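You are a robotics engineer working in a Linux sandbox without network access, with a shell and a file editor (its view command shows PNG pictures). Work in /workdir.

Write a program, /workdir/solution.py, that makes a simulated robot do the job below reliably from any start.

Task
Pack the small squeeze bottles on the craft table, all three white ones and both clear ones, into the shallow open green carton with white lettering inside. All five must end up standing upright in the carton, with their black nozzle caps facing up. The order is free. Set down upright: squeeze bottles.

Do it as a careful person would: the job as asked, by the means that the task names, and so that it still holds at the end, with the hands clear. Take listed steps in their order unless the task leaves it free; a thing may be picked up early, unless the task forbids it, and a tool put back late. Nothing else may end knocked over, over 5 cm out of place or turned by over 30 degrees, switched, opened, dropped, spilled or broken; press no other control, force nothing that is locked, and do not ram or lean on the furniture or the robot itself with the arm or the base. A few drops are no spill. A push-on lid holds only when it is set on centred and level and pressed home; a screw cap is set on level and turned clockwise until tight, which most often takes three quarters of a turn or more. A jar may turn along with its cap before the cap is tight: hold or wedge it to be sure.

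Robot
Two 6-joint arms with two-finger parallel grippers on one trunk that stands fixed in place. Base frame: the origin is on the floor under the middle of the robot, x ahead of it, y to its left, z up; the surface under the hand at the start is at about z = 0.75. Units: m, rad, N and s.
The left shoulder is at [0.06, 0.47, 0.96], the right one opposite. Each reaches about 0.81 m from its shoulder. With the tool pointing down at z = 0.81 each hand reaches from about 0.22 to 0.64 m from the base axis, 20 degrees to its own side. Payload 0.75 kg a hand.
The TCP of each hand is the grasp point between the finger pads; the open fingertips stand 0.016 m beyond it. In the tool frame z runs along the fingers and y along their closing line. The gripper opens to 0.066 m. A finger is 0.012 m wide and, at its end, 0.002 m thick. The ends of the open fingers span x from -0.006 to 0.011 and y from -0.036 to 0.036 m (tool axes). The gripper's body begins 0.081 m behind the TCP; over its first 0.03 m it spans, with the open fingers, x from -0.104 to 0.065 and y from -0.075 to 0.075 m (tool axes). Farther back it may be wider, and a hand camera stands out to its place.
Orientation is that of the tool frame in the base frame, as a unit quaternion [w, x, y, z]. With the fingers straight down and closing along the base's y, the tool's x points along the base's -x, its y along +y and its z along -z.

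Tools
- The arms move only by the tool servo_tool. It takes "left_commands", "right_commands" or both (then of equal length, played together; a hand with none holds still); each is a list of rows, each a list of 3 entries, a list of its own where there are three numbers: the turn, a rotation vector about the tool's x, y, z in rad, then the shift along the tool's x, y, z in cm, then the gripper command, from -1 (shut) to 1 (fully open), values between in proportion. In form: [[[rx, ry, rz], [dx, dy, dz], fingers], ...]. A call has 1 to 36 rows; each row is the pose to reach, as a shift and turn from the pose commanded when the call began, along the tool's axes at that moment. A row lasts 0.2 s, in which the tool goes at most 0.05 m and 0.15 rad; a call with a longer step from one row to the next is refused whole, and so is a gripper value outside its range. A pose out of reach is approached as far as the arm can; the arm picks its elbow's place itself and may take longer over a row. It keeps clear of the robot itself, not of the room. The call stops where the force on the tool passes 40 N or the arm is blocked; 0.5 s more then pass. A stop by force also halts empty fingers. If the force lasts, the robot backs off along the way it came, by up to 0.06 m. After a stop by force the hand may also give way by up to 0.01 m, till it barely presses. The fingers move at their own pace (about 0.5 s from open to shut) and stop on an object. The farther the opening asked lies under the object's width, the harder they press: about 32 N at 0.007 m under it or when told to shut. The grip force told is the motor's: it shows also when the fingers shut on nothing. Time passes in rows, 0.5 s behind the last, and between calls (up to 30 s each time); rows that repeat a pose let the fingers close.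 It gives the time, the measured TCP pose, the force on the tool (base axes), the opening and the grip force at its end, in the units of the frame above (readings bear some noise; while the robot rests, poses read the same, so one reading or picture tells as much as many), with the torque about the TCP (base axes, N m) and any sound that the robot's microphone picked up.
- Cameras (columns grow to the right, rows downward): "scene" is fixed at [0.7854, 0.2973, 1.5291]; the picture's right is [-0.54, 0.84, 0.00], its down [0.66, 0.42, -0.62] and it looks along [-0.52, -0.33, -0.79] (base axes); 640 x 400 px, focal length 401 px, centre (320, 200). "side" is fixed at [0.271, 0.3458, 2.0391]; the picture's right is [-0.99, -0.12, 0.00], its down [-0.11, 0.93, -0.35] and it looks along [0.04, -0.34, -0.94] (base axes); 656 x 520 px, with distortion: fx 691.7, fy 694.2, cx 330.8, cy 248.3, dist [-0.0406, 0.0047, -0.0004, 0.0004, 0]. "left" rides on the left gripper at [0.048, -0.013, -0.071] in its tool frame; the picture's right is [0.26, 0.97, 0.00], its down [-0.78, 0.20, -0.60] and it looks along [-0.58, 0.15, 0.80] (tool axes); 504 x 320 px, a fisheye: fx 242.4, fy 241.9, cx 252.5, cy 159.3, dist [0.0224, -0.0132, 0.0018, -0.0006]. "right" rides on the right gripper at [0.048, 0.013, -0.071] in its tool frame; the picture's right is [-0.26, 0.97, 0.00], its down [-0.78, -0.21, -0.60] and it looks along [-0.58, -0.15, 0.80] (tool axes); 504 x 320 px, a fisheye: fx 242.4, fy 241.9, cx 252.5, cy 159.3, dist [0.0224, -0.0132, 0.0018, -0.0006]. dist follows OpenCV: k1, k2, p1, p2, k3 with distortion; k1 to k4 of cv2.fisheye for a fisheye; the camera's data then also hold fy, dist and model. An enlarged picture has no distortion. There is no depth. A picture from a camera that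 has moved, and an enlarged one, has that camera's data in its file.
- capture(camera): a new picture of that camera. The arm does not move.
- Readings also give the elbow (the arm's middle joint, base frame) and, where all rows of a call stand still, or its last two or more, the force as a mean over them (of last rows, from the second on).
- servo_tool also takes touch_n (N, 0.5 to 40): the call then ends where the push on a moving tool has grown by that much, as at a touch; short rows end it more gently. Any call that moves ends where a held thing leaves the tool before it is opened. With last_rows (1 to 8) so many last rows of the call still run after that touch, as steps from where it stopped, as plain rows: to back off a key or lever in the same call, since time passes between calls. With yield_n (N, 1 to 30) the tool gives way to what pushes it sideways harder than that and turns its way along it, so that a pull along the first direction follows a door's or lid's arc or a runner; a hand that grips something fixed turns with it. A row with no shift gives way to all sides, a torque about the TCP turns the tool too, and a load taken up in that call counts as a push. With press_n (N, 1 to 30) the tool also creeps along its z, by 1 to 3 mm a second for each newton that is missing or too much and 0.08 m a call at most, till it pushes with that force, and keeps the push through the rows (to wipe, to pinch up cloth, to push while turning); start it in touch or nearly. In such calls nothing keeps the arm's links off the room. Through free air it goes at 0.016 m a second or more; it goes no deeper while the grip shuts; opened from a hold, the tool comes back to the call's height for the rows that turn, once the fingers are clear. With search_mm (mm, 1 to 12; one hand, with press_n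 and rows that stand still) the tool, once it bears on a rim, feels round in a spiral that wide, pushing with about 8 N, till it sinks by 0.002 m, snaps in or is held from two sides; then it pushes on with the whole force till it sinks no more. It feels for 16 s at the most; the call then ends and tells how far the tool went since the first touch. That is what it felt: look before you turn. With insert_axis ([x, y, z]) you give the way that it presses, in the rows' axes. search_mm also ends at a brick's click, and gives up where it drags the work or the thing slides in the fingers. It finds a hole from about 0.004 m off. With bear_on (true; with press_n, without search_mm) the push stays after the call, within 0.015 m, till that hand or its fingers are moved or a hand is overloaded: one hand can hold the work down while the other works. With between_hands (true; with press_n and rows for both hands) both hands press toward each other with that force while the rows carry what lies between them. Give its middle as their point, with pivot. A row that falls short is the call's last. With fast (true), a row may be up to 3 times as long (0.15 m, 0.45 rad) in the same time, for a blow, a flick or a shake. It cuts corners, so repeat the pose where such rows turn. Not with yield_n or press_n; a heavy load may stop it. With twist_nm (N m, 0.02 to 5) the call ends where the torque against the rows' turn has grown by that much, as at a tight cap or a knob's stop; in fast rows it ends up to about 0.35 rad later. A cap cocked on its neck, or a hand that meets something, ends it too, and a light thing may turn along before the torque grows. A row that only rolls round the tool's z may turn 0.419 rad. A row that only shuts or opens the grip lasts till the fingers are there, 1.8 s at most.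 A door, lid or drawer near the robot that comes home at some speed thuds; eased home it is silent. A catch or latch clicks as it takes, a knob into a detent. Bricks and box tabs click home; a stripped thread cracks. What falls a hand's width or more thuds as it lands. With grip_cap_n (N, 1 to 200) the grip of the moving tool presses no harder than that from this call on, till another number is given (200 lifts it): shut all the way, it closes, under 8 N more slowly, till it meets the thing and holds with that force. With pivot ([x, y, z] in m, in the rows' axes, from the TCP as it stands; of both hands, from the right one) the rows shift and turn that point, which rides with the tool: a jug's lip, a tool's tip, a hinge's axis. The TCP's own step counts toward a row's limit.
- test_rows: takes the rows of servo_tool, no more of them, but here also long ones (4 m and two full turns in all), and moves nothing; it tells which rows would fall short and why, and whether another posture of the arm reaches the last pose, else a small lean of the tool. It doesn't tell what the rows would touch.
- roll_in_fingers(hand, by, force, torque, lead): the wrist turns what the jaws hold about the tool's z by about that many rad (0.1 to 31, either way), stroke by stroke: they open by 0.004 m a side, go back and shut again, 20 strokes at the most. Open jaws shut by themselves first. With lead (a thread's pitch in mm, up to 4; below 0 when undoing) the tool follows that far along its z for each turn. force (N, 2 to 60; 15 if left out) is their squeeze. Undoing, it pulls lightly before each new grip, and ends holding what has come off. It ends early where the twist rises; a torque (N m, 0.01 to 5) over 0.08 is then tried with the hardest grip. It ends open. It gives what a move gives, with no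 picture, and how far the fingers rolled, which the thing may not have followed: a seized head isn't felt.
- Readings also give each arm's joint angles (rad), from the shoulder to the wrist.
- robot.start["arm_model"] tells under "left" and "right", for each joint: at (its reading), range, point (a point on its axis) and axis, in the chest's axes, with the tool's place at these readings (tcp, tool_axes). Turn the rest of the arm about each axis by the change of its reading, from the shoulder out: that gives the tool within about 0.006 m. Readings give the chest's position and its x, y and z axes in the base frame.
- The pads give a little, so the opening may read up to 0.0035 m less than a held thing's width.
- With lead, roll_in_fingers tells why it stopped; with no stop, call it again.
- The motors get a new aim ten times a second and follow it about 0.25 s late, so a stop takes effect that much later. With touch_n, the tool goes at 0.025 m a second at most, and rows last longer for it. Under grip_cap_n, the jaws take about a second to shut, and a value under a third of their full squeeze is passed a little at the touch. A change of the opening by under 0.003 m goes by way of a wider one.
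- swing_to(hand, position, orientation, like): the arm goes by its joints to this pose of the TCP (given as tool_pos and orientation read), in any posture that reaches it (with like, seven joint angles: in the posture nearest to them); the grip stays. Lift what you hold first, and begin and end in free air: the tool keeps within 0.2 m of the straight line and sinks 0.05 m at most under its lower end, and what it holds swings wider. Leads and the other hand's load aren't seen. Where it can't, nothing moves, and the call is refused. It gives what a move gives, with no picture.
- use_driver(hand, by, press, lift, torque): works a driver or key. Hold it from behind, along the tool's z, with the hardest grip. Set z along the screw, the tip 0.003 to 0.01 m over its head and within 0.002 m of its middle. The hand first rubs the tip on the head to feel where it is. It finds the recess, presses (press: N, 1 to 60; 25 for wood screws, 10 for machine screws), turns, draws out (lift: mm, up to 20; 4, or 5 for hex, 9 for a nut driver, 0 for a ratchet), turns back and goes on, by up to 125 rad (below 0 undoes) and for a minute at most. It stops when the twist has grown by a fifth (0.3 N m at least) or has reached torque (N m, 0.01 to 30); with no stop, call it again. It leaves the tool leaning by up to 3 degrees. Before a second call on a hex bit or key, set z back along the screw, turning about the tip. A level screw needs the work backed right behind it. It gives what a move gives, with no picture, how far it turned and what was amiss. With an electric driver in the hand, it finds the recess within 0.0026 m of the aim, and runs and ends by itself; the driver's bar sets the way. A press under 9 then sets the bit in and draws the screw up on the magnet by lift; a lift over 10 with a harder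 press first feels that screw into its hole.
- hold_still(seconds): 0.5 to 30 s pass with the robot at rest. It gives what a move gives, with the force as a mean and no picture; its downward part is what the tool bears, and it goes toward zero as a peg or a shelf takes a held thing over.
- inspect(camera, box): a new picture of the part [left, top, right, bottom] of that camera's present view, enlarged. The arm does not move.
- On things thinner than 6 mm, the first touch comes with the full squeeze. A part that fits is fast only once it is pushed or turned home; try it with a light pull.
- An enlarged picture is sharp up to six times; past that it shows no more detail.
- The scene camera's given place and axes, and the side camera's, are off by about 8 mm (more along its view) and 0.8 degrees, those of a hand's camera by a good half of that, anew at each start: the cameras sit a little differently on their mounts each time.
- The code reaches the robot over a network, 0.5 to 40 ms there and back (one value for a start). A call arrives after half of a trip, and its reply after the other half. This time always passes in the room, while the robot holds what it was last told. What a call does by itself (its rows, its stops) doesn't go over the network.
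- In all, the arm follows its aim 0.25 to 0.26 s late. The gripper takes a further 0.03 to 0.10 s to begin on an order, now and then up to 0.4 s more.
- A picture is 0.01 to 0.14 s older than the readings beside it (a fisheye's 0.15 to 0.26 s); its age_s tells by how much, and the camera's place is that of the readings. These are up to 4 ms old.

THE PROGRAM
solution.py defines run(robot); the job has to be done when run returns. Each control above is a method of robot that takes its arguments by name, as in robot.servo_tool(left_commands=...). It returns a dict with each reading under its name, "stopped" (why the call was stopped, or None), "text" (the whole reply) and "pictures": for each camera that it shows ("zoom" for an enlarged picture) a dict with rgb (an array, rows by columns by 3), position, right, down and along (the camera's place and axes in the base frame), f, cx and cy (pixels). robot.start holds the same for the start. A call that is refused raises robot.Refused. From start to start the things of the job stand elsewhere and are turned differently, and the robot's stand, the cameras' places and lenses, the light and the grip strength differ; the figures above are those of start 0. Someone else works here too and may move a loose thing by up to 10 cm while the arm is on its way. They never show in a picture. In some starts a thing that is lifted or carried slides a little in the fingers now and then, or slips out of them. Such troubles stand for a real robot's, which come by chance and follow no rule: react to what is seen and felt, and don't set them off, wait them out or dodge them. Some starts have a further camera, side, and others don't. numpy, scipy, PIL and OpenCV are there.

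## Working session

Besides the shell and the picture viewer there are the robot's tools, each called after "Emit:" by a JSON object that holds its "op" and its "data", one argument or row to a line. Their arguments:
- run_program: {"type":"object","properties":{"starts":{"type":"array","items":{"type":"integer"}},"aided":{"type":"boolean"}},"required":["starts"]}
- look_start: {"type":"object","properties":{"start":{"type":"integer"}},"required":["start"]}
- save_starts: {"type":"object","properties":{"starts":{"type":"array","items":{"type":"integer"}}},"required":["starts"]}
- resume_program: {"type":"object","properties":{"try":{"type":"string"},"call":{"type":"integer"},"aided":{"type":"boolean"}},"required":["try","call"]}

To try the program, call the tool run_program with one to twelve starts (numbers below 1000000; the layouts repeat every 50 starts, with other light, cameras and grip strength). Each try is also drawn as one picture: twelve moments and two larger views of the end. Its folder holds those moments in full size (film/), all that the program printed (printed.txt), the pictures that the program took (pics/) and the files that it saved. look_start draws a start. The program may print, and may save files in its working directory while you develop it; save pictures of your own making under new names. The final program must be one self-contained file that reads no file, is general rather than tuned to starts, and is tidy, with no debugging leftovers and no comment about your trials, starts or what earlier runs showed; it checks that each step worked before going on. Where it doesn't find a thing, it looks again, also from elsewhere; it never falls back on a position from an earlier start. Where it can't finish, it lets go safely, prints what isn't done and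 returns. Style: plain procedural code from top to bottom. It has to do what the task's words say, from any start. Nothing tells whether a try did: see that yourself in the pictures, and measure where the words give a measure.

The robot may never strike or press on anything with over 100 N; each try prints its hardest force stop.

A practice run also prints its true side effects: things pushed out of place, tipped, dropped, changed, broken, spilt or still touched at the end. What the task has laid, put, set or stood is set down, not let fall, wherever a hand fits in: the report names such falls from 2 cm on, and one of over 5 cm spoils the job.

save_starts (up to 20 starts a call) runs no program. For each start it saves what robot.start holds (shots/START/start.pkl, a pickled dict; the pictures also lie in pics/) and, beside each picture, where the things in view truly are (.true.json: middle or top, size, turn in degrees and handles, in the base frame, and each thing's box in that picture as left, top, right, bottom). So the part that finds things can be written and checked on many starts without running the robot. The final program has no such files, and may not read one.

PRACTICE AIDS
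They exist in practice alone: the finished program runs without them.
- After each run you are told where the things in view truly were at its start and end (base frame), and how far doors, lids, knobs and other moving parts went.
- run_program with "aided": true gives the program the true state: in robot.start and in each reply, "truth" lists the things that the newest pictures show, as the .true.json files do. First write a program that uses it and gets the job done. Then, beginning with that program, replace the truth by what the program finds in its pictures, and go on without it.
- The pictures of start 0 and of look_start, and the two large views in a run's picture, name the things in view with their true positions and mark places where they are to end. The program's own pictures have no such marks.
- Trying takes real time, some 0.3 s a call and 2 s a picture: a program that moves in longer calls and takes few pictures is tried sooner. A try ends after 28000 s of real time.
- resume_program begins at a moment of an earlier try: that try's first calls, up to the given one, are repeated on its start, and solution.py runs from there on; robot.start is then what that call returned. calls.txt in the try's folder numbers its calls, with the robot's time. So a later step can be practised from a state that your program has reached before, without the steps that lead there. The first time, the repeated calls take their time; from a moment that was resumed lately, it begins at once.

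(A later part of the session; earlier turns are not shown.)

```bash
cd /workdir; ls; ls dev; wc -l dev/v5.py; sed -n 1,330p dev/v5.py
```

```text
dev
f_scene.pkl
f_side.pkl
fixedset.pkl
handset.pkl
heldset.pkl
lay.py
lookset.pkl
m.png
m_after.png
m_high.png
m_low.png
m_scene.png
m_side.png
o0.pkl
o0.txt
o1.pkl
o1.txt
p0.pkl
p1.pkl
pics
runs
shots
solution.py
start0
t1.py
t10.py
t11.py
t12.py
t13.py
t14.py
t15.py
t16.py
t2.py
t20.py
t21.py
t22.py
t23.py
t24.py
t25.py
t26.py
t27.py
t28.py
t29.py
t3.py
t30.py
t31.py
t32.py
t33.py
t34.py
t35.py
t36.py
t37.py
t38.py
t4.py
t5.py
t6.py
t7.py
t8.py
t9.py
base.py
drop.py
geo.py
ih.py
lg.py
mkset.py
mont.py
noside.py
replay.py
see.py
sumry.py
v1.py
v2.py
v3.py
v4.py
v5.py
vis.py
wrap.py
1176 dev/v5.py
"""Packs the five squeeze bottles upright into the shallow green carton.

A fixed camera maps the table before every step, which also checks the step before. The hand cameras guide
each grasp and set-down. A pose is [x, y, z, heading, bank, tilt]; a bottle is a pair (foot, axis).
"""
import functools
import itertools

import cv2
import numpy as np
from scipy import ndimage
from scipy.optimize import least_squares
from scipy.spatial.transform import Rotation

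UP = np.array([0.0, 0.0, 1.0])
HANDS = ("left", "right")
BOTTLES = 5
ROUNDS = 30

# Heights and sizes of the table, the carton (half length, half width) and a bottle.
TABLE, FLOOR, RIM = 0.75, 0.774, 0.786
CARTON = np.array([0.109, 0.0735])
RADIUS, MIDDLE, COLLAR = 0.018, 0.05, 0.086

# The arm, its finger openings and the choices open to the planner.
LINK, WRIST, SPAN = 0.303, 0.2, 0.588
TRAVEL, STAND_OFF = 0.985, 0.925
SHUT, LOOSE, WIDE, FULL = 0.0, 0.048, 0.06, 0.066
TILTS = np.radians([0, 10, 20, 28, 36, 45, 55, 65])
RAISING, TURNING = np.radians([-55, -45, 45, 55, 65]), np.radians([75, 90, 105])
SPINS = np.radians(np.arange(-180, 180, 15))
SLOTS = np.array(list(itertools.product(np.linspace(-0.069, 0.069, 7), (-0.033, 0, 0.033))))
SLOPES = (0, 0.28, 0.55)
TOO_COSTLY, LEFT_OUT = 45.0, 250.0
HANDY = np.array([0.36, 0.0])
LOOKOUTS = np.array([(x, y, TABLE) for y in (0.1, -0.1, 0.34, -0.34) for x in (0.32, 0.56)])

# A bottle's silhouette (radius, height, rounding, slope, part) and the two rims of its black cap.
LOWER, CAP, UPPER, NOZZLE, BODY = range(5)
PROFILE = [(11.5, 81, 0, 0, CAP), (11.5, 85, 0, 0, CAP), (11.5, 89, 0, 0, CAP), (11.5, 90, 4.4, 30, CAP),
           (11.5, 90, 4.4, 50, CAP), (5.3, 104, 0, 8, NOZZLE), (4.8, 110, 0, 8, NOZZLE), (3.2, 117, 0, 12, NOZZLE),
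           (18, 65, 13, 15, BODY), *[(18, z, 0, 0, BODY) for z in (8, 20, 32, 44, 54, 62)],
           *[(18, 2.2, 2.2, slope, BODY) for slope in (-30, -55, -78)]]
CONTOUR = np.array([(r / 1e3, z / 1e3, rounding / 1e3, np.radians(90 + side * (slope - 90)), part)
                    for r, z, rounding, slope, part in PROFILE for side in (1, -1)]).T
ARCS = np.array([(0.01135, 0.078, np.radians(a), 1, LOWER) for a in range(-66, 67, 22)]
                + [(0.0069, 0.0945, np.radians(a), -1, UPPER) for a in range(-50, 51, 25)]).T
PART = np.r_[CONTOUR[4], ARCS[4]]

# Points along the carton's walls, and the way that each wall faces.
WALLS, FACING = np.array([(n + t * n[::-1], n) for n in np.array([(1, 0), (-1, 0), (0, 1), (0, -1)])
                          for t in np.linspace(-0.92, 0.92, 10 if n[0] else 14)]).transpose(1, 0, 2)

# Scores that a fitted outline needs.
SURE, LIKELY, FAINT = 0.72, 0.6, 0.42

# The state of each arm, and the place of each fixed camera on the map.
arms, eyes = {}, {}


# ---------------------------------------------------------------- geometry

def length(v):
    return np.linalg.norm(v, axis=-1)


def unit(v):
    return v / (length(v)[..., None] + 1e-12)


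def angle(a, b):
    return np.arccos(np.clip((a * b).sum(-1), -1, 1))


def turn(vector):
    return Rotation.from_rotvec(vector).as_matrix()


def turn_between(a, b):
    return turn(unit(np.cross(a, b)) * angle(a, b))


def mesh(*axes):
    return np.stack(np.meshgrid(*axes, indexing="ij"), -1).reshape(-1, len(axes))


def in_carton(carton, local):
    return np.r_[carton[:2], FLOOR] + local @ turn(carton[2] * UP)[:, :2].T


def beyond_walls(carton, points):
    return np.abs((points[..., :2] - carton[:2]) @ turn(carton[2] * UP)[:2, :2]) - CARTON


def upright(bottle):
    return bottle[1][2] > 0.9


def packed(bottle):
    return upright(bottle) and bottle[0][2] > (TABLE + FLOOR) / 2


def middle(bottle):
    return bottle[0] + MIDDLE * bottle[1]


def apart(a, b):
    return length((middle(a) - middle(b))[:2])


def body_gap(a, b):
    """The gap between two bottles, seen from above."""
    first, second = (foot[:2] + np.linspace(0.015, 0.105, 5)[:, None] * axis[:2] for foot, axis in (a, b))
    return length(first[:, None] - second).min() - 2 * RADIUS


# ---------------------------------------------------------------- pictures

def project(cam, points):
    d = points - cam["position"]
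    x, y, z = d @ cam["right"], d @ cam["down"], d @ cam["along"]
    k = cam.get("dist")
    if cam.get("model") == "fisheye":
        r = np.hypot(x, y) + 1e-9
        t = np.arctan2(r, z)
        q = t * t
        s = t * (1 + q * (k[0] + q * (k[1] + q * (k[2] + q * k[3])))) / r
        x, y = x * s, y * s
    else:
        x, y = x / np.maximum(z, 1e-3), y / np.maximum(z, 1e-3)
        if k is not None:
            q = x * x + y * y
            s = 1 + q * (k[0] + q * (k[1] + q * k[4]))
            x, y = (x * s + 2 * k[2] * x * y + k[3] * (q + 2 * x * x),
                    y * s + 2 * k[3] * x * y + k[2] * (q + 2 * y * y))
    return np.stack([cam["cx"] + cam["f"] * x, cam["cy"] + cam.get("fy", cam["f"]) * y], -1)


def carried(cam, position, rot=np.eye(3)):
    return dict(cam, position=position + rot @ cam["position"], **{k: rot @ cam[k] for k in ("right", "down", "along")})


def placement(cam):
    return {k: cam[k] for k in ("position", "right", "down", "along")}


def develop(picture):
    """Adds the maps that outlines are matched against: brightness, greenness and edge direction."""
    rgb = cv2.GaussianBlur(picture["rgb"].astype(np.float32), (0, 0), 0.6)
    grey = rgb.mean(2)
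    exposure = float(np.percentile(grey, 75))
    dy, dx = np.gradient(rgb, axis=(0, 1))
    flow = cv2.GaussianBlur(np.stack([dx * dx - dy * dy, 2 * dx * dy, dx * dx + dy * dy], 2).sum(3), (0, 0), 0.7)
    return dict(picture, colour=rgb, light=np.log(grey + 15), bright=np.clip(5 * grey / exposure - 2, 0, 1),
                green=100 * (rgb[..., 1] - rgb[..., 0]) / exposure, flow=flow[..., :2] / (flow[..., 2:] + 12))


def sample(image, pixels):
    grid = pixels.astype(np.float32) - 0.5
    return np.concatenate([cv2.remap(image, grid[i:i + 30000], None, cv2.INTER_LINEAR, borderValue=(np.nan,) * 3)
                           for i in range(0, len(grid), 30000)])


def contrast(image, pixels, normals, reach):
    return np.nan_to_num(sample(image, pixels + reach * normals) - sample(image, pixels - reach * normals))


def climb(score, x, steps, rounds):
    """Pattern search for the highest score, halving the steps each round."""
    ways = mesh(*[(0, -step, step) for step in steps])
    for _ in range(rounds):
        for _ in range(8):
            best = score(x + ways).argmax()
            x = x + ways[best]
            if best == 0:
                break
        ways = ways / 2
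    return x


def snap(outline, strength, x, prior, reaches):
    """Pulls an outline onto the strongest edges within each reach (pixels) in turn."""
    for reach in reaches:
        pixels, normals = outline(x[None])
        across = np.arange(-reach, reach + 0.01, 0.25)
        found = strength(pixels + across[:, None, None] * normals, normals, 1)
        best = across[found.argmax(0)]
        weight = np.clip(found.max(0), 0, 1) * (np.abs(best) < reach)
        edges = pixels + best[:, None] * normals

        def misfit(x):
            off = np.nan_to_num(((outline(x[None])[0] - edges) * normals).sum(-1)[0]) / (0.25 * reach)
            return np.r_[weight * off * (1 + off ** 2) ** -0.4, prior(x[None])[0]]

        x = least_squares(misfit, x, x_scale=0.01, max_nfev=8).x
    return x


def mount_shift(cam):
    """How far a hand camera (given in tool axes) sits off its stated place, from the open fingers' outline."""
    corners = np.array([[0.0122, 0.0477, -0.0086], [0.0082, 0.0334, 0.0164],
                        [-0.0019, 0.0332, 0.0164], [-0.0139, 0.0363, -0.0186]])
    points, ahead = [], []
    for side, (i, count) in itertools.product((-1, 1), enumerate((8, 3, 8))):
        a, b = corners[i] * [1, side, 1], corners[i + 1] * [1, side, 1]
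        points += [a + (b - a) * (k + 0.5) / count for k in range(count)]
        ahead += [side * unit(b - a) * 0.001] * count
    points = np.array(points)
    outward = unit(project(cam, points + ahead) - project(cam, points))[:, ::-1] * [-1, 1]

    def score(shifts, reach):
        return np.tanh(3 * contrast(cam["light"], project(cam, points - shifts[:, None]), outward, reach)).mean(1)

    grid = mesh(*[np.arange(-0.014, 0.0141, 0.002)] * 3)
    shifts = np.array([climb(lambda x: score(x, 1.2), x, [0.001] * 3, 4) for x in grid[np.argsort(-score(grid, 3))[:20]]])
    return shifts[score(shifts, 1.2).argmax()]


# ---------------------------------------------------------------- bottles in a picture

def bottle_outline(cam, feet, axes):
    """Pixels and outward normals of the outlines that bottles in these poses would show."""
    axes = np.broadcast_to(axes, feet.shape)
    eye = cam["position"] - feet
    height = (eye * axes).sum(1, keepdims=True)
    front = eye - height * axes
    away = length(front)[:, None] + 1e-6
    frame = np.stack([front / away, np.cross(axes, front / away), axes], 1)
    r, z, rounding, slope, _ = CONTOUR
    rise = np.arctan2(height - z, away)
    forward = np.minimum(r / away, 1) * (np.cos(slope) * np.cos(rise)) ** 2 - np.sin(slope) * np.sin(rise)
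    normals = np.stack(np.broadcast_arrays(forward, np.cos(slope), np.sin(slope) * np.cos(rise)), -1)
    points = z[:, None] * UP + (r - rounding)[:, None] * unit(normals * [1, 1, 0]) + rounding[:, None] * normals
    r, z, a, sign, _ = ARCS
    out = sign[:, None] * unit(np.stack([(height - z) * np.cos(a), (height - z) * np.sin(a), r - away * np.cos(a)], -1))
    rims = np.broadcast_to(np.stack([r * np.cos(a), r * np.sin(a), z], -1), out.shape)
    points = feet[:, None] + np.concatenate([points, rims], 1) @ frame
    pixels = project(cam, points)
    return pixels, unit(project(cam, points + 0.001 * np.concatenate([normals, out], 1) @ frame) - pixels)


def edge_reach(cam, points):
    return np.clip(0.002 * cam["f"] / length(cam["position"] - points), 1, 3.5)


def bottle_score(cam, feet, axes):
    """Near 1 where a dark cap lies between a lighter nozzle and body, with edges running along the outline."""
    pixels, normals = bottle_outline(cam, feet, axes)
    step = np.tanh(2 * contrast(cam["light"], pixels, normals, edge_reach(cam, feet + COLLAR * axes)[:, None, None]))
    flow, (nx, ny) = np.nan_to_num(sample(cam["flow"], pixels)), np.moveaxis(normals, -1, 0)
    along = flow[..., 0] * (nx * nx - ny * ny) + 2 * flow[..., 1] * nx * ny
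    lower, sides, upper = (step[:, PART == part].mean(1) for part in (LOWER, CAP, UPPER))
    return (0.15 * (lower + sides + upper + np.minimum(lower, upper))
            + sum(weight * along[:, PART == part].mean(1) for part, weight in ((CAP, 0.1), (NOZZLE, 0.05), (BODY, 0.25))))


def bottle_edges(cam, pixels, normals, reach):
    step = contrast(cam["colour"], pixels, normals, reach)
    return np.where(PART < NOZZLE, step.mean(-1), length(step) / 1.7) / 20


def fit_bottle(cam, bottle, prior):
    """The best fitting bottle near a guess, and its score. The prior gives misfits in standard deviations."""
    foot, axis = bottle
    collar = foot + COLLAR * axis
    view = unit(cam["position"] - collar)
    side = unit(np.cross(axis, view))

    def pose(x):
        axes = unit(axis + x[:, 3:] @ [side, np.cross(side, axis)])
        return collar + x[:, :3] @ [side, np.cross(view, side), view] - COLLAR * axes, axes

    x = climb(lambda x: bottle_score(cam, *pose(x)) - 0.004 * (prior(*pose(x)) ** 2).sum(1), np.zeros(5),
              [0.0015, 0.0015, 0.04 * length(cam["position"] - collar), 0.05, 0.05], 2)
    x = snap(lambda x: bottle_outline(cam, *pose(x)), functools.partial(bottle_edges, cam), x,
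             lambda x: prior(*pose(x)), (edge_reach(cam, collar) + 1, 2, 1.5))
    feet, axes = pose(x[None])
    return (feet[0], axes[0]), bottle_score(cam, feet, axes)[0]


def resting(guess, pivot, lean, drop, slide):
    """Prior for a bottle that rests as guessed, seen by a camera that may be turned a little about the pivot."""
    foot, axis = guess

    def prior(feet, axes):
        shift = feet + MIDDLE * axes - middle(guess)
        if not upright(guess):
            return np.c_[shift / [slide, slide, 3 * drop], (axes - axis) / [0.2, 0.2, 3 * lean]]
        return np.c_[shift[:, :2] / slide, (((feet - pivot) * axes).sum(1) + pivot[2] - foot[2]) / drop, axes[:, :2] / lean]

    return prior


def best_guesses(cam, feet, axes, count):
    """The best scoring of these bottles, each with its cap at another place in the picture."""
    scores, collars = bottle_score(cam, feet, axes), feet + COLLAR * axes
    pixels, guesses = project(cam, collars), []
    while len(guesses) < count and scores.max() > (0.3 if guesses else -1):
        best = scores.argmax()
        guesses.append((feet[best], axes[best]))
        scores[length(pixels - pixels[best]) < 4 * edge_reach(cam, collars[best])] = -1
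    return guesses


def bottles_near(cam, bottle, radius, rise, prior, count):
    """Fits from a guess and from the best few places around it."""
    steps = np.arange(-radius, radius + 1e-4, 0.002)
    feet = bottle[0] + mesh(steps, steps, np.linspace(-rise, rise, 5))
    guesses = best_guesses(cam, feet, np.broadcast_to(bottle[1], feet.shape), count)
    return [fit_bottle(cam, guess, prior) for guess in guesses + [bottle]]


def dark_caps(cam, carton, axes):
    """Feet and axes of the bottles, resting in the carton or on the table, whose caps would lie on dark spots."""
    height = COLLAR * axes[0, 2] + RADIUS * length(axes[0, :2])
    collars = mesh(np.arange(0.12, 0.82, 0.0025), np.arange(-0.62, 0.62, 0.0025), [FLOOR + height])
    sight = collars - cam["position"]
    outside = beyond_walls(carton, collars).max(1) > -0.014
    collars[outside] += sight[outside] * (TABLE - FLOOR) / sight[outside, 2:]
    views, found = unit(-sight[length(sight) < cam["range"]]), []
    collars = collars[length(sight) < cam["range"]]
    for axis in axes:
        front = unit(views - np.outer(views @ axis, axis))
        cap, nozzle, shoulder = sample(cam["light"], project(cam, np.stack(
            [collars + r * front + z * axis for r, z in ((0.011, 0.001), (0.004, 0.014), (0.017, -0.017))], 1))).T
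        feet = collars[(nozzle - cap > 0.1) & (shoulder - cap > 0.2)] - COLLAR * axis
        found.append(np.c_[feet, np.broadcast_to(axis, feet.shape)])
    return np.hsplit(np.concatenate(found), 2)
```

```bash
cd /workdir; sed -n 330,760p dev/v5.py
```

```text
def same_cap(cam, a, b):
    first, second = (foot + COLLAR * axis - cam["position"] for foot, axis in (a, b))
    return length(np.cross(unit(first), second)) < 0.012


def find_bottles(cam, carton, slopes=()):
    """Fits of everything like a bottle that stands, or has fallen and lies at one of the slopes; the best first."""
    fits, distinct = [], []
    fallen = [turn(np.outer(SPINS, UP)) @ [np.cos(slope), 0, np.sin(slope)] for slope in slopes]
    for axes in [UP[None]] + fallen:
        feet, axes = dark_caps(cam, carton, axes)
        for guess in best_guesses(cam, feet, axes, 12) if len(feet) else []:
            (foot, axis), score = fit_bottle(cam, guess, resting(guess, guess[0], cam["lean"], 0.1 * cam["lean"], 1))
            fits.append(((foot, UP), score) if upright(guess) else ((foot, axis), score - 0.1 * abs(axis[2])))
    for bottle, score in sorted(fits, key=lambda fit: -fit[1]):
        if not any(same_cap(cam, bottle, other) for other, _ in distinct):
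            distinct.append((bottle, score))
    return distinct


# ---------------------------------------------------------------- the carton in a picture

def carton_outline(cam, carton, pivot, x):
    """Silhouettes of a carton (x, y, yaw) shifted by x[:, :3], with the camera turned about the pivot by x[:, 3:]."""
    rot = turn(x[:, 3:])
    frame = turn(carton[2] * UP).T @ rot
    centre = pivot + (np.r_[carton[:2], TABLE] + x[:, :3] - pivot)[:, None] @ rot
    eye = (cam["position"] - centre) @ frame.transpose(0, 2, 1)
    near = ((eye[..., :2] - WALLS * CARTON) * FACING).sum(-1) > 0
    points = centre + WALLS * CARTON @ frame[:, :2] + np.where(near, 0, RIM - TABLE)[..., None] * frame[:, 2:]
    pixels = project(cam, points)
    along = unit(project(cam, points + 0.001 * FACING[:, ::-1] * [-1, 1] @ frame[:, :2]) - pixels)
    return pixels, along[..., ::-1] * [-1, 1]


def carton_edges(cam, pixels, normals, reach):
    table = np.nan_to_num(sample(cam["bright"], pixels + (reach + 1) * normals))
    return -contrast(cam["green"], pixels, normals, reach) * table / 15


def carton_score(cam, carton, pivot=TABLE * UP, x=np.zeros((1, 6)), reach=2):
    return np.tanh(carton_edges(cam, *carton_outline(cam, carton, pivot, x), reach) / 1.5).mean(1)


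def fit_carton(cam, carton, pivot, spread, grid):
    """The best x for carton_outline, from a grid of guesses and with these standard deviations, and its score."""
    reach = np.clip(0.005 * cam["f"] / length(cam["position"] - np.r_[carton[:2], FLOOR]), 2, 8)

    def score(x, reach):
        return carton_score(cam, carton, pivot, x, reach) - 0.003 * ((x / spread) ** 2).sum(1)

    x = climb(lambda x: score(x, 0.6 * reach), grid[score(grid, reach).argmax()],
              np.minimum(spread, [0.003] * 3 + [0.02] * 3), 2)
    x = snap(functools.partial(carton_outline, cam, carton, pivot), functools.partial(carton_edges, cam), x,
             lambda x: x / spread, (reach, 0.5 * reach + 1, 2))
    return x, carton_score(cam, carton, pivot, x[None])[0]


def find_carton(cam):
    """Tries the carton's outline all around the green parts within reach, since glare may whiten half of it."""
    xs, ys = np.arange(0.2, 0.7, 0.008), np.arange(-0.36, 0.36, 0.008)
    centres = mesh(xs, ys, [FLOOR])
    ring = np.array([turn(a * UP)[0] * r for a in np.arange(0, 6.2, 0.4) for r in (0.03, 0.06)])
    green = (sample(cam["green"], project(cam, centres[:, None] + ring)) > 6).mean(1)
    seeds = (green > 0.6 * green.max()).reshape(len(xs), -1)
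    centres = centres[ndimage.binary_dilation(seeds, iterations=10).ravel()]
    if not len(centres):
        return np.zeros(3), 0
    yaws = np.radians(range(0, 180, 6))
    scores = [carton_score(cam, np.r_[0, 0, yaw], x=np.c_[centres[:, :2], np.zeros((len(centres), 4))], reach=3) for yaw in yaws]
    i, j = np.unravel_index(np.argmax(scores), np.shape(scores))
    x, score = fit_carton(cam, np.r_[centres[j, :2], yaws[i]], np.r_[centres[j, :2], TABLE],
                          np.array([0.05, 0.05, 0.015, 1e-4, 1e-4, 0.3]), np.zeros((1, 6)))
    sight = np.r_[centres[j, :2], FLOOR] + x[:3] @ turn(x[5] * UP) - cam["position"]
    centre = cam["position"] + sight * (FLOOR - cam["position"][2]) / sight[2]
    return np.r_[centre[:2], yaws[i] - x[5]], score


# ---------------------------------------------------------------- moving an arm

def read(reply):
    for hand, arm in arms.items():
        w, x, y, z = reply[hand + "_orientation"]
        arm.update(pos=np.array(reply[hand + "_tool_pos"]), rot=Rotation.from_quat([x, y, z, w]).as_matrix(),
                   width=reply[hand + "_gripper_width"])


def set_up(robot):
    """Per arm: 'offset' leads from the map to its readings, 'skew' from its read attitude to the true one."""
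    pictures = robot.start["pictures"]
    eyes.update({name: placement(pictures[name]) for name in ("scene", "side") if name in pictures})
    for hand in HANDS:
        shoulder = np.add(robot.start["arm_model"][hand]["point"][1], robot.start["chest position"])
        arms[hand] = dict(shoulder=shoulder, offset=np.zeros(3), skew=np.eye(3), aligned_on=None,
                          opening=FULL, load=None, origin=None, astray=False, parked=False, failures=[])
    read(robot.start)
    for hand, arm in arms.items():
        cam = carried(develop(pictures[hand]), -arm["rot"].T @ arm["pos"], arm["rot"].T)
        arm.update(aim=(arm["pos"], arm["rot"]), mount=placement(carried(cam, mount_shift(cam))))


def attitude(poses):
    rots = Rotation.from_euler("ZXY", poses[..., 3:].reshape(-1, 3) * [1, 1, -1]).as_matrix() * [-1, 1, -1]
    return rots.reshape(poses.shape[:-1] + (3, 3))


def bearing(hand, points):
    out = points[..., :2] - arms[hand]["shoulder"][:2]
    return np.arctan2(out[..., 1], out[..., 0])


def pose_of(hand, points, rots):
    swerve = (np.arctan2(-rots[..., 0, 1], rots[..., 1, 1]) - bearing(hand, points) + np.pi) % (2 * np.pi) - np.pi
    angles = [bearing(hand, points) + swerve, np.arcsin(np.clip(rots[..., 2, 1], -1, 1)),
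              np.arctan2(-rots[..., 2, 0], -rots[..., 2, 2])]
    return np.concatenate([points, np.stack(angles, -1)], -1)


def aim(hand):
    position, rot = arms[hand]["aim"]
    return pose_of(hand, position, rot @ arms[hand]["skew"])


def present_pose(hand):
    arm = arms[hand]
    return pose_of(hand, arm["pos"], arm["rot"] @ arm["skew"])


def shifted(poses, shift):
    return np.concatenate([poses[..., :3] + shift, poses[..., 3:]], -1)


def at_height(poses, z):
    return shifted(poses, (z - poses[..., 2:3]) * UP)


def backed(poses, distance):
    return shifted(poses, -distance * attitude(poses)[..., 2])


def stand_off(poses):
    steepness = np.maximum(-attitude(poses)[..., 2:, 2], 0.1)
    return backed(poses, np.clip((STAND_OFF - poses[..., 2:3]) / steepness, 0, 0.2))


def beside(hand, swing=0.0, reach=0.23):
    """A pose near the shoulder, swung outward by this angle."""
    shoulder = arms[hand]["shoulder"]
    heading = swing * np.sign(shoulder[1])
    return np.r_[shoulder + turn(heading * UP) @ [reach, 0, 0.1], heading, 0, 0]


def forearm(wrist):
    """The forearm's direction, with the elbow up and the wrist at this place relative to the shoulder."""
    out, slope = unit(wrist), np.arccos(np.minimum(length(wrist) / (2 * LINK), 1))[..., None]
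    return out * np.cos(slope) - np.cross(out, unit(np.cross(UP, wrist))) * np.sin(slope)


def parking_place(hand):
    """The pose beside the shoulder in which the arm hides least of the table from the scene camera."""
    shoulder, eye = arms[hand]["shoulder"], eyes["scene"]["position"]
    rays = unit(mesh(np.linspace(0.2, 0.62, 8), np.linspace(-0.36, 0.4, 13), [TABLE, TABLE + 0.1]) - eye)

    def hidden(pose):
        wrist = pose[:3] + WRIST * UP
        joints = np.array([shoulder, wrist - LINK * forearm(wrist - shoulder), wrist, pose[:3]]) - eye
        links = np.linspace(joints[:-1], joints[1:], 8).reshape(-1, 3)
        return ((length(np.cross(rays[:, None], links)) < 0.075) & (rays @ links.T > 0)).any(1).sum()

    return min((beside(hand, swing, reach) for swing in (1.05, 1.6) for reach in (0.23, 0.4)), key=hidden)


def rows(hand, path):
    arm = arms[hand]
    start, axes = arm["aim"]
    turns = Rotation.from_matrix(axes.T @ attitude(path) @ arm["skew"].T).as_rotvec()
    return {hand + "_commands": [[rotation.tolist(), shift.tolist(), 2 * arm["opening"] / FULL - 1]
                                 for rotation, shift in zip(turns, 100 * (path[:, :3] - start) @ axes)]}


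def move(robot, hand, pose, step=0.04, hold=0, **options):
    """Goes straight to a pose, easing in and out. False if the robot stopped the move."""
    arm, start = arms[hand], aim(hand)
    change = pose - start
    count = int(np.ceil(1.5 * max(length(change[:3]) / step, np.abs(change[3:]).sum() / 0.145, 1e-3)))
    t = np.minimum(np.arange(1, count + hold + 1) / count, 1)
    arm["parked"] = False
    for path in np.array_split(start + (t * t * (3 - 2 * t))[:, None] * change, int(np.ceil(len(t) / 36))):
        reply = robot.servo_tool(**rows(hand, path), **options)
        read(reply)
        dbg("move", hand, path[-1], "err", np.round(1000 * (arm["pos"] - path[-1, :3]), 1), "F", reply[hand + "_wrist_force"], "w", arm["width"], [l for l in reply["text"].split("\n") if "out of reach" in l] or "")
        arm["aim"] = path[-1, :3], attitude(path[-1]) @ arm["skew"].T
        if reply["stopped"] or "out of reach" in reply["text"]:
            arm.update(aim=(arm["pos"], arm["rot"]), astray=True)
            return not reply["stopped"] and length(pose[:3] - arm["pos"]) < 0.02
    return True


def settle(robot, hand, pose, tolerance):
    """Goes to a pose and makes up for how far the soft arm trails. False if it is held back."""
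    arm = arms[hand]
    for _ in range(3):
        lag = arm["aim"][0] - arm["pos"] if length(pose[:3] - arm["pos"]) < 0.06 else -0.005 * UP
        if not move(robot, hand, shifted(pose, np.clip(lag, -0.015, [0.015, 0.015, 0.03])), 0.025):
            return False
        if length(pose[:3] - arm["pos"]) < tolerance:
            break
    return length(pose[:3] - arm["pos"]) < tolerance + 0.006


def fingers(robot, hand, opening):
    arms[hand]["opening"] = opening
    return move(robot, hand, aim(hand), hold=5 if opening == SHUT else 3, grip_cap_n=20)


def holding(hand):
    arm = arms[hand]
    if arm["width"] < RADIUS:
        arm["load"] = None
    return arm["load"] is not None


def set_out(robot, hand, pose):
    """From the parking place to a pose, coming down to it from above all the bottles."""
    return all(move(robot, hand, point, 0.048) for point in (beside(hand), at_height(pose, max(pose[2], TRAVEL)), pose))


def regain_posture(robot, hand, pose):
    """After a stop or a move out of reach, brings the arm back to its elbow-up posture."""
    arm = arms[hand]
    rot = attitude(pose) @ arm["skew"].T
    x, y, z, w = Rotation.from_matrix(rot).as_quat()
    try:
        read(robot.swing_to(hand=hand, position=pose[:3].tolist(), orientation=[w, x, y, z], like=[0, -0.4, 0, 2, 0, 1.5, 0]))
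        arm.update(aim=(pose[:3], rot), astray=False)
    except robot.Refused as refusal:
        print(f"The {hand} arm keeps its posture: {refusal}")


def park(robot, hand):
    """Backs out, rises and swings aside, out of the cameras' way. A bottle in the hand stays there."""
    arm = arms[hand]
    if arm["parked"]:
        return
    if aim(hand)[2] < STAND_OFF - 0.01 and not holding(hand):
        move(robot, hand, shifted(stand_off(aim(hand)), 0.015 * UP), 0.02)
    for _ in range(3):
        if aim(hand)[2] >= TRAVEL or move(robot, hand, at_height(aim(hand), TRAVEL + 0.015)):
            break
    if not holding(hand):
        arm["opening"] = FULL
    ready = beside(hand)
    move(robot, hand, ready, 0.048)
    if arm["astray"]:
        regain_posture(robot, hand, ready)
    arm["parked"] = move(robot, hand, parking_place(hand), 0.048)


# ---------------------------------------------------------------- what an arm can do, and at what cost

def strain(hand, poses):
    """Cost of the arm's posture at each pose: infinite near full stretch, a straight wrist or a joint's end."""
    rot = attitude(poses) @ arms[hand]["skew"].T
    wrist = poses[..., :3] - WRIST * rot[..., 2] - arms[hand]["shoulder"]
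    span, link = length(wrist), forearm(wrist)
    hinge = unit(np.cross(link, rot[..., 2]))
    bend, roll, spin = angle(link, rot[..., 2]), angle(hinge, unit(np.cross(UP, wrist))), angle(hinge, rot[..., 1])
    possible = (length(wrist[..., :2]) > 0.1) & (span < SPAN) & (bend > 0.25) & (bend < 2.1) & (roll < 2.2) & (spin < 2.8)
    cost = (np.maximum(span - 0.555, 0) / 0.02) ** 2 + (np.maximum(0.55 - bend, 0) / 0.2) ** 2 + (roll / 1.7) ** 4
    return np.where(possible, cost, np.inf)


def gripper_balls(hand, opening):
    """Balls (x, y, z, radius in tool axes) that cover the fingers, their rail, the camera and the wrist."""
    balls = []
    for back, side, edge in itertools.product((0.002, 0.014, 0.028, 0.044, 0.062, 0.082), (-1, 1), (-1, 0, 1)):
        r = 0.002 + min(0.28 * back, 0.016)
        balls.append([0.003 + edge * (0.004 + 0.33 * min(back, 0.07) - r / 2), side * (opening / 2 + r), 0.016 - back, r])
    balls += [[x, y, -0.099, 0.018] for x in (-0.018, 0.018) for y in np.linspace(-0.066, 0.066, 7)]
    across = arms[hand]["mount"]["position"][1]
    balls += [[0.051, across, -0.076, 0.016], [0.048, across, -0.097, 0.018]]
    balls += [[-0.078, 0, -0.108, 0.03], [-0.05, 0, -0.13, 0.025]] + [[0, 0, z, 0.045] for z in (-0.14, -0.17, -0.2)]
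    return np.array(balls)


def swept(hand, poses, opening):
    """Centres and radii of the gripper's balls all along its way in to each pose."""
    balls = gripper_balls(hand, opening)
    centres = poses[..., None, :3] + balls[:, :3] @ attitude(poses).swapaxes(-1, -2)
    way_out = (stand_off(poses) - poses)[..., None, :3]
    stages = (0, 0.12, 0.25, 0.4, 0.55, 0.75, 1)
    return np.concatenate([centres + t * way_out for t in stages], -2), np.tile(balls[:, 3], len(stages))


def bottle_gap(balls, bottle):
    (centres, radii), (foot, axis) = balls, bottle
    along = (centres - foot) @ axis
    across = np.sqrt(np.maximum(((centres - foot) ** 2).sum(-1) - along ** 2, 0))
    gaps = [np.hypot(np.maximum(across - r, 0), along - np.clip(along, 0, top))
            for r, top in ((RADIUS, 0.072), (0.012, 0.094), (0.006, 0.123))]
    return (np.min(gaps, 0) - radii).min(-1)


def carton_gap(balls, carton):
    """Clearance from the carton's walls and floor, and from the table."""
    centres, radii = balls
    beyond, z = beyond_walls(carton, centres), centres[..., 2]
    inside = beyond.max(-1) < 0
    walls = np.hypot(np.where(inside, beyond.max(-1), length(np.maximum(beyond, 0))), np.maximum(z - RIM, 0))
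    return (np.minimum(walls, z - np.where(inside, FLOOR, TABLE)) - radii).min(-1)


def robot_gap(balls, hand):
    centres, radii = balls
    deck = np.hypot(np.maximum(centres[..., 0] - 0.175, 0), np.maximum(centres[..., 2] - 0.825, 0))
    column = length(centres[..., :2] - arms[hand]["shoulder"][:2]) - 0.09
    return (np.minimum(deck, column) - radii).min(-1)


def clearance(hand, pose, opening, bottles):
    """The least gap to the mapped bottles on the way in to a pose in the arm's readings."""
    balls = swept(hand, shifted(pose, -arms[hand]["offset"]), opening)
    return min([bottle_gap(balls, bottle) for bottle in bottles], default=1)


def crowding(gap):
    return 50.0 * (gap < 0.003) + 3 * (np.maximum(0.028 - gap, 0) / 0.02) ** 2


def grip_pose(hand, bottle, rots):
    """Pinches a standing bottle above its middle, a lying one with the fingertips just off the table."""
    foot, axis = bottle
    point = foot + (MIDDLE - 0.008 * rots[..., 2] @ axis)[..., None] * axis - 0.003 * rots[..., 0]
    return pose_of(hand, point - (0 if upright(bottle) else 0.007 * rots[..., 2]), rots)


def options(bottle, tilts, opening, carton, others):
    """Costs, extra costs per other bottle, and poses of the grips on a bottle, by hand, tilt to its axis and spin."""
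    foot, axis = bottle
    shape = (len(HANDS), len(tilts), len(SPINS))
    costs, blocks, poses = np.zeros(shape), np.zeros((len(others),) + shape), np.zeros(shape + (6,))
    grips = attitude(mesh([0], [0], [0], SPINS, [0], tilts)).reshape(len(SPINS), -1, 3, 3).swapaxes(0, 1)
    for i, (hand, arm) in enumerate(arms.items()):
        side = unit(np.cross(axis, 0.01 * (foot - arm["shoulder"]) - UP))
        poses[i] = grip_pose(hand, bottle, np.column_stack([np.cross(side, axis), side, axis]) @ grips)
        reached = shifted(poses[i], arm["offset"])
        stops = [shifted(reached, -0.015 * UP), stand_off(reached), at_height(reached, TRAVEL + 0.01)]
        costs[i] = (strain(hand, np.array(stops)).max(0) + 2 * angle(attitude(reached)[..., 2], -UP) ** 2
                    + 0.3 * (reached[..., 3] - bearing(hand, reached)) ** 2)
        for failure in arm["failures"]:
            change = poses[i] - failure
            costs[i] += 3 * (length(change * [12, 12, 12, 1, 1, 1]) < 0.45) + (length(change[..., :3]) < 0.04)
        possible = np.isfinite(costs[i])
        if not possible.any():
            continue
        balls = swept(hand, poses[i][possible], opening)
        costs[i][possible] += (crowding(carton_gap(balls, carton) + 0.008)
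                               + crowding(robot_gap((balls[0] + arm["offset"], balls[1]), hand) + 0.004))
        for n, other in enumerate(others):
            if 0.02 < apart(bottle, other) < 0.3:
                blocks[n, i][possible] = crowding(bottle_gap(balls, other))
    return costs, blocks, poses


def reachable(robot, hand, poses):
    """Asks the robot whether the arm can follow these mapped poses from its parking place."""
    stops = [aim(hand), beside(hand)] + [shifted(pose, arms[hand]["offset"]) for pose in poses]
    path = np.array([a + (b - a) * t for a, b in zip(stops, stops[1:]) for t in (1 / 3, 2 / 3, 1)])
    try:
        text = robot.test_rows(**rows(hand, path))["text"]
        if "fall short" in text: dbg("UNREACHABLE", text)
        return "fall short" not in text
    except robot.Refused:
        return False


def confirm(robot, hand, take, put):
    """None if the arm can do both halves of a step, else 0 or 1 for the half that it can't."""
    fetch = [] if holding(hand) else [at_height(stand_off(take), TRAVEL), stand_off(take), shifted(take, -0.015 * UP),
                                      at_height(take, TRAVEL + 0.01)]
    if reachable(robot, hand, fetch + [at_height(put, TRAVEL), shifted(put, -0.015 * UP), stand_off(put)]):
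        return None
    return int(reachable(robot, hand, fetch))


def held_tilt(hand):
    x, _, z = arms[hand]["load"][1]
    return np.arctan2(-x, -z)


def held_options(hand, tilts, others):
    """Like options, for the bottle that is in this hand already."""
    costs = np.full((len(HANDS), len(tilts), 1), np.inf)
    costs[HANDS.index(hand), np.abs(tilts - held_tilt(hand)) < 0.12] = 0
    return costs, np.zeros((len(others),) + costs.shape), np.zeros(costs.shape + (6,))


def plan_packing(robot, carton, bottles, misplaced=None):
    """The first step of the cheapest way, over all orders, slots and grips, to pack the standing bottles."""
    loose = [bottle for bottle in bottles if upright(bottle) and (bottle is misplaced or not packed(bottle))]
    fixed = [bottle for bottle in bottles if not any(bottle is other for other in loose)]
    slots = [(foot, UP) for foot in in_carton(carton, SLOTS)]
    slots = [slot for slot in slots if all(body_gap(slot, other) > 0.012 for other in fixed)]
    busy = list(filter(holding, HANDS))
    spots = [(arms[hand]["pos"], UP) for hand in busy] + loose + slots + fixed
    first_slot, first_fixed = len(busy) + len(loose), len(spots) - len(fixed)
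    table = ([held_options(hand, TILTS, spots) for hand in busy] + [options(b, TILTS, WIDE, carton, spots) for b in loose]
             + [options(slot, TILTS, LOOSE, carton, spots) for slot in slots])
    gaps = np.array([[body_gap(a, b) for b in spots] for a in spots])

    @functools.lru_cache(None)
    def ways(spot, present):
        costs, blocks, _ = table[spot]
        costs = costs + blocks[list(present)].sum(0)
        if spot >= first_slot:
            costs = costs + crowding(gaps[spot, list(present)] - 0.004).sum()
        return costs.min(2), costs.argmin(2)

    @functools.lru_cache(None)
    def best(left, filled):
        total, choice = LEFT_OUT * len(left), None
        taken = filled + tuple(range(first_fixed, len(spots)))
        for bottle in left[:1] if left and left[0] < len(busy) else left:
            rest = tuple(n for n in left if n != bottle)
            take, take_spin = ways(bottle, rest + taken)
            for slot in range(first_slot, first_fixed):
                if filled and gaps[slot, list(filled)].min() < 0.016:
                    continue
                put, put_spin = ways(slot, rest + taken)
                i, j = divmod((take + put).argmin(), len(TILTS))
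```

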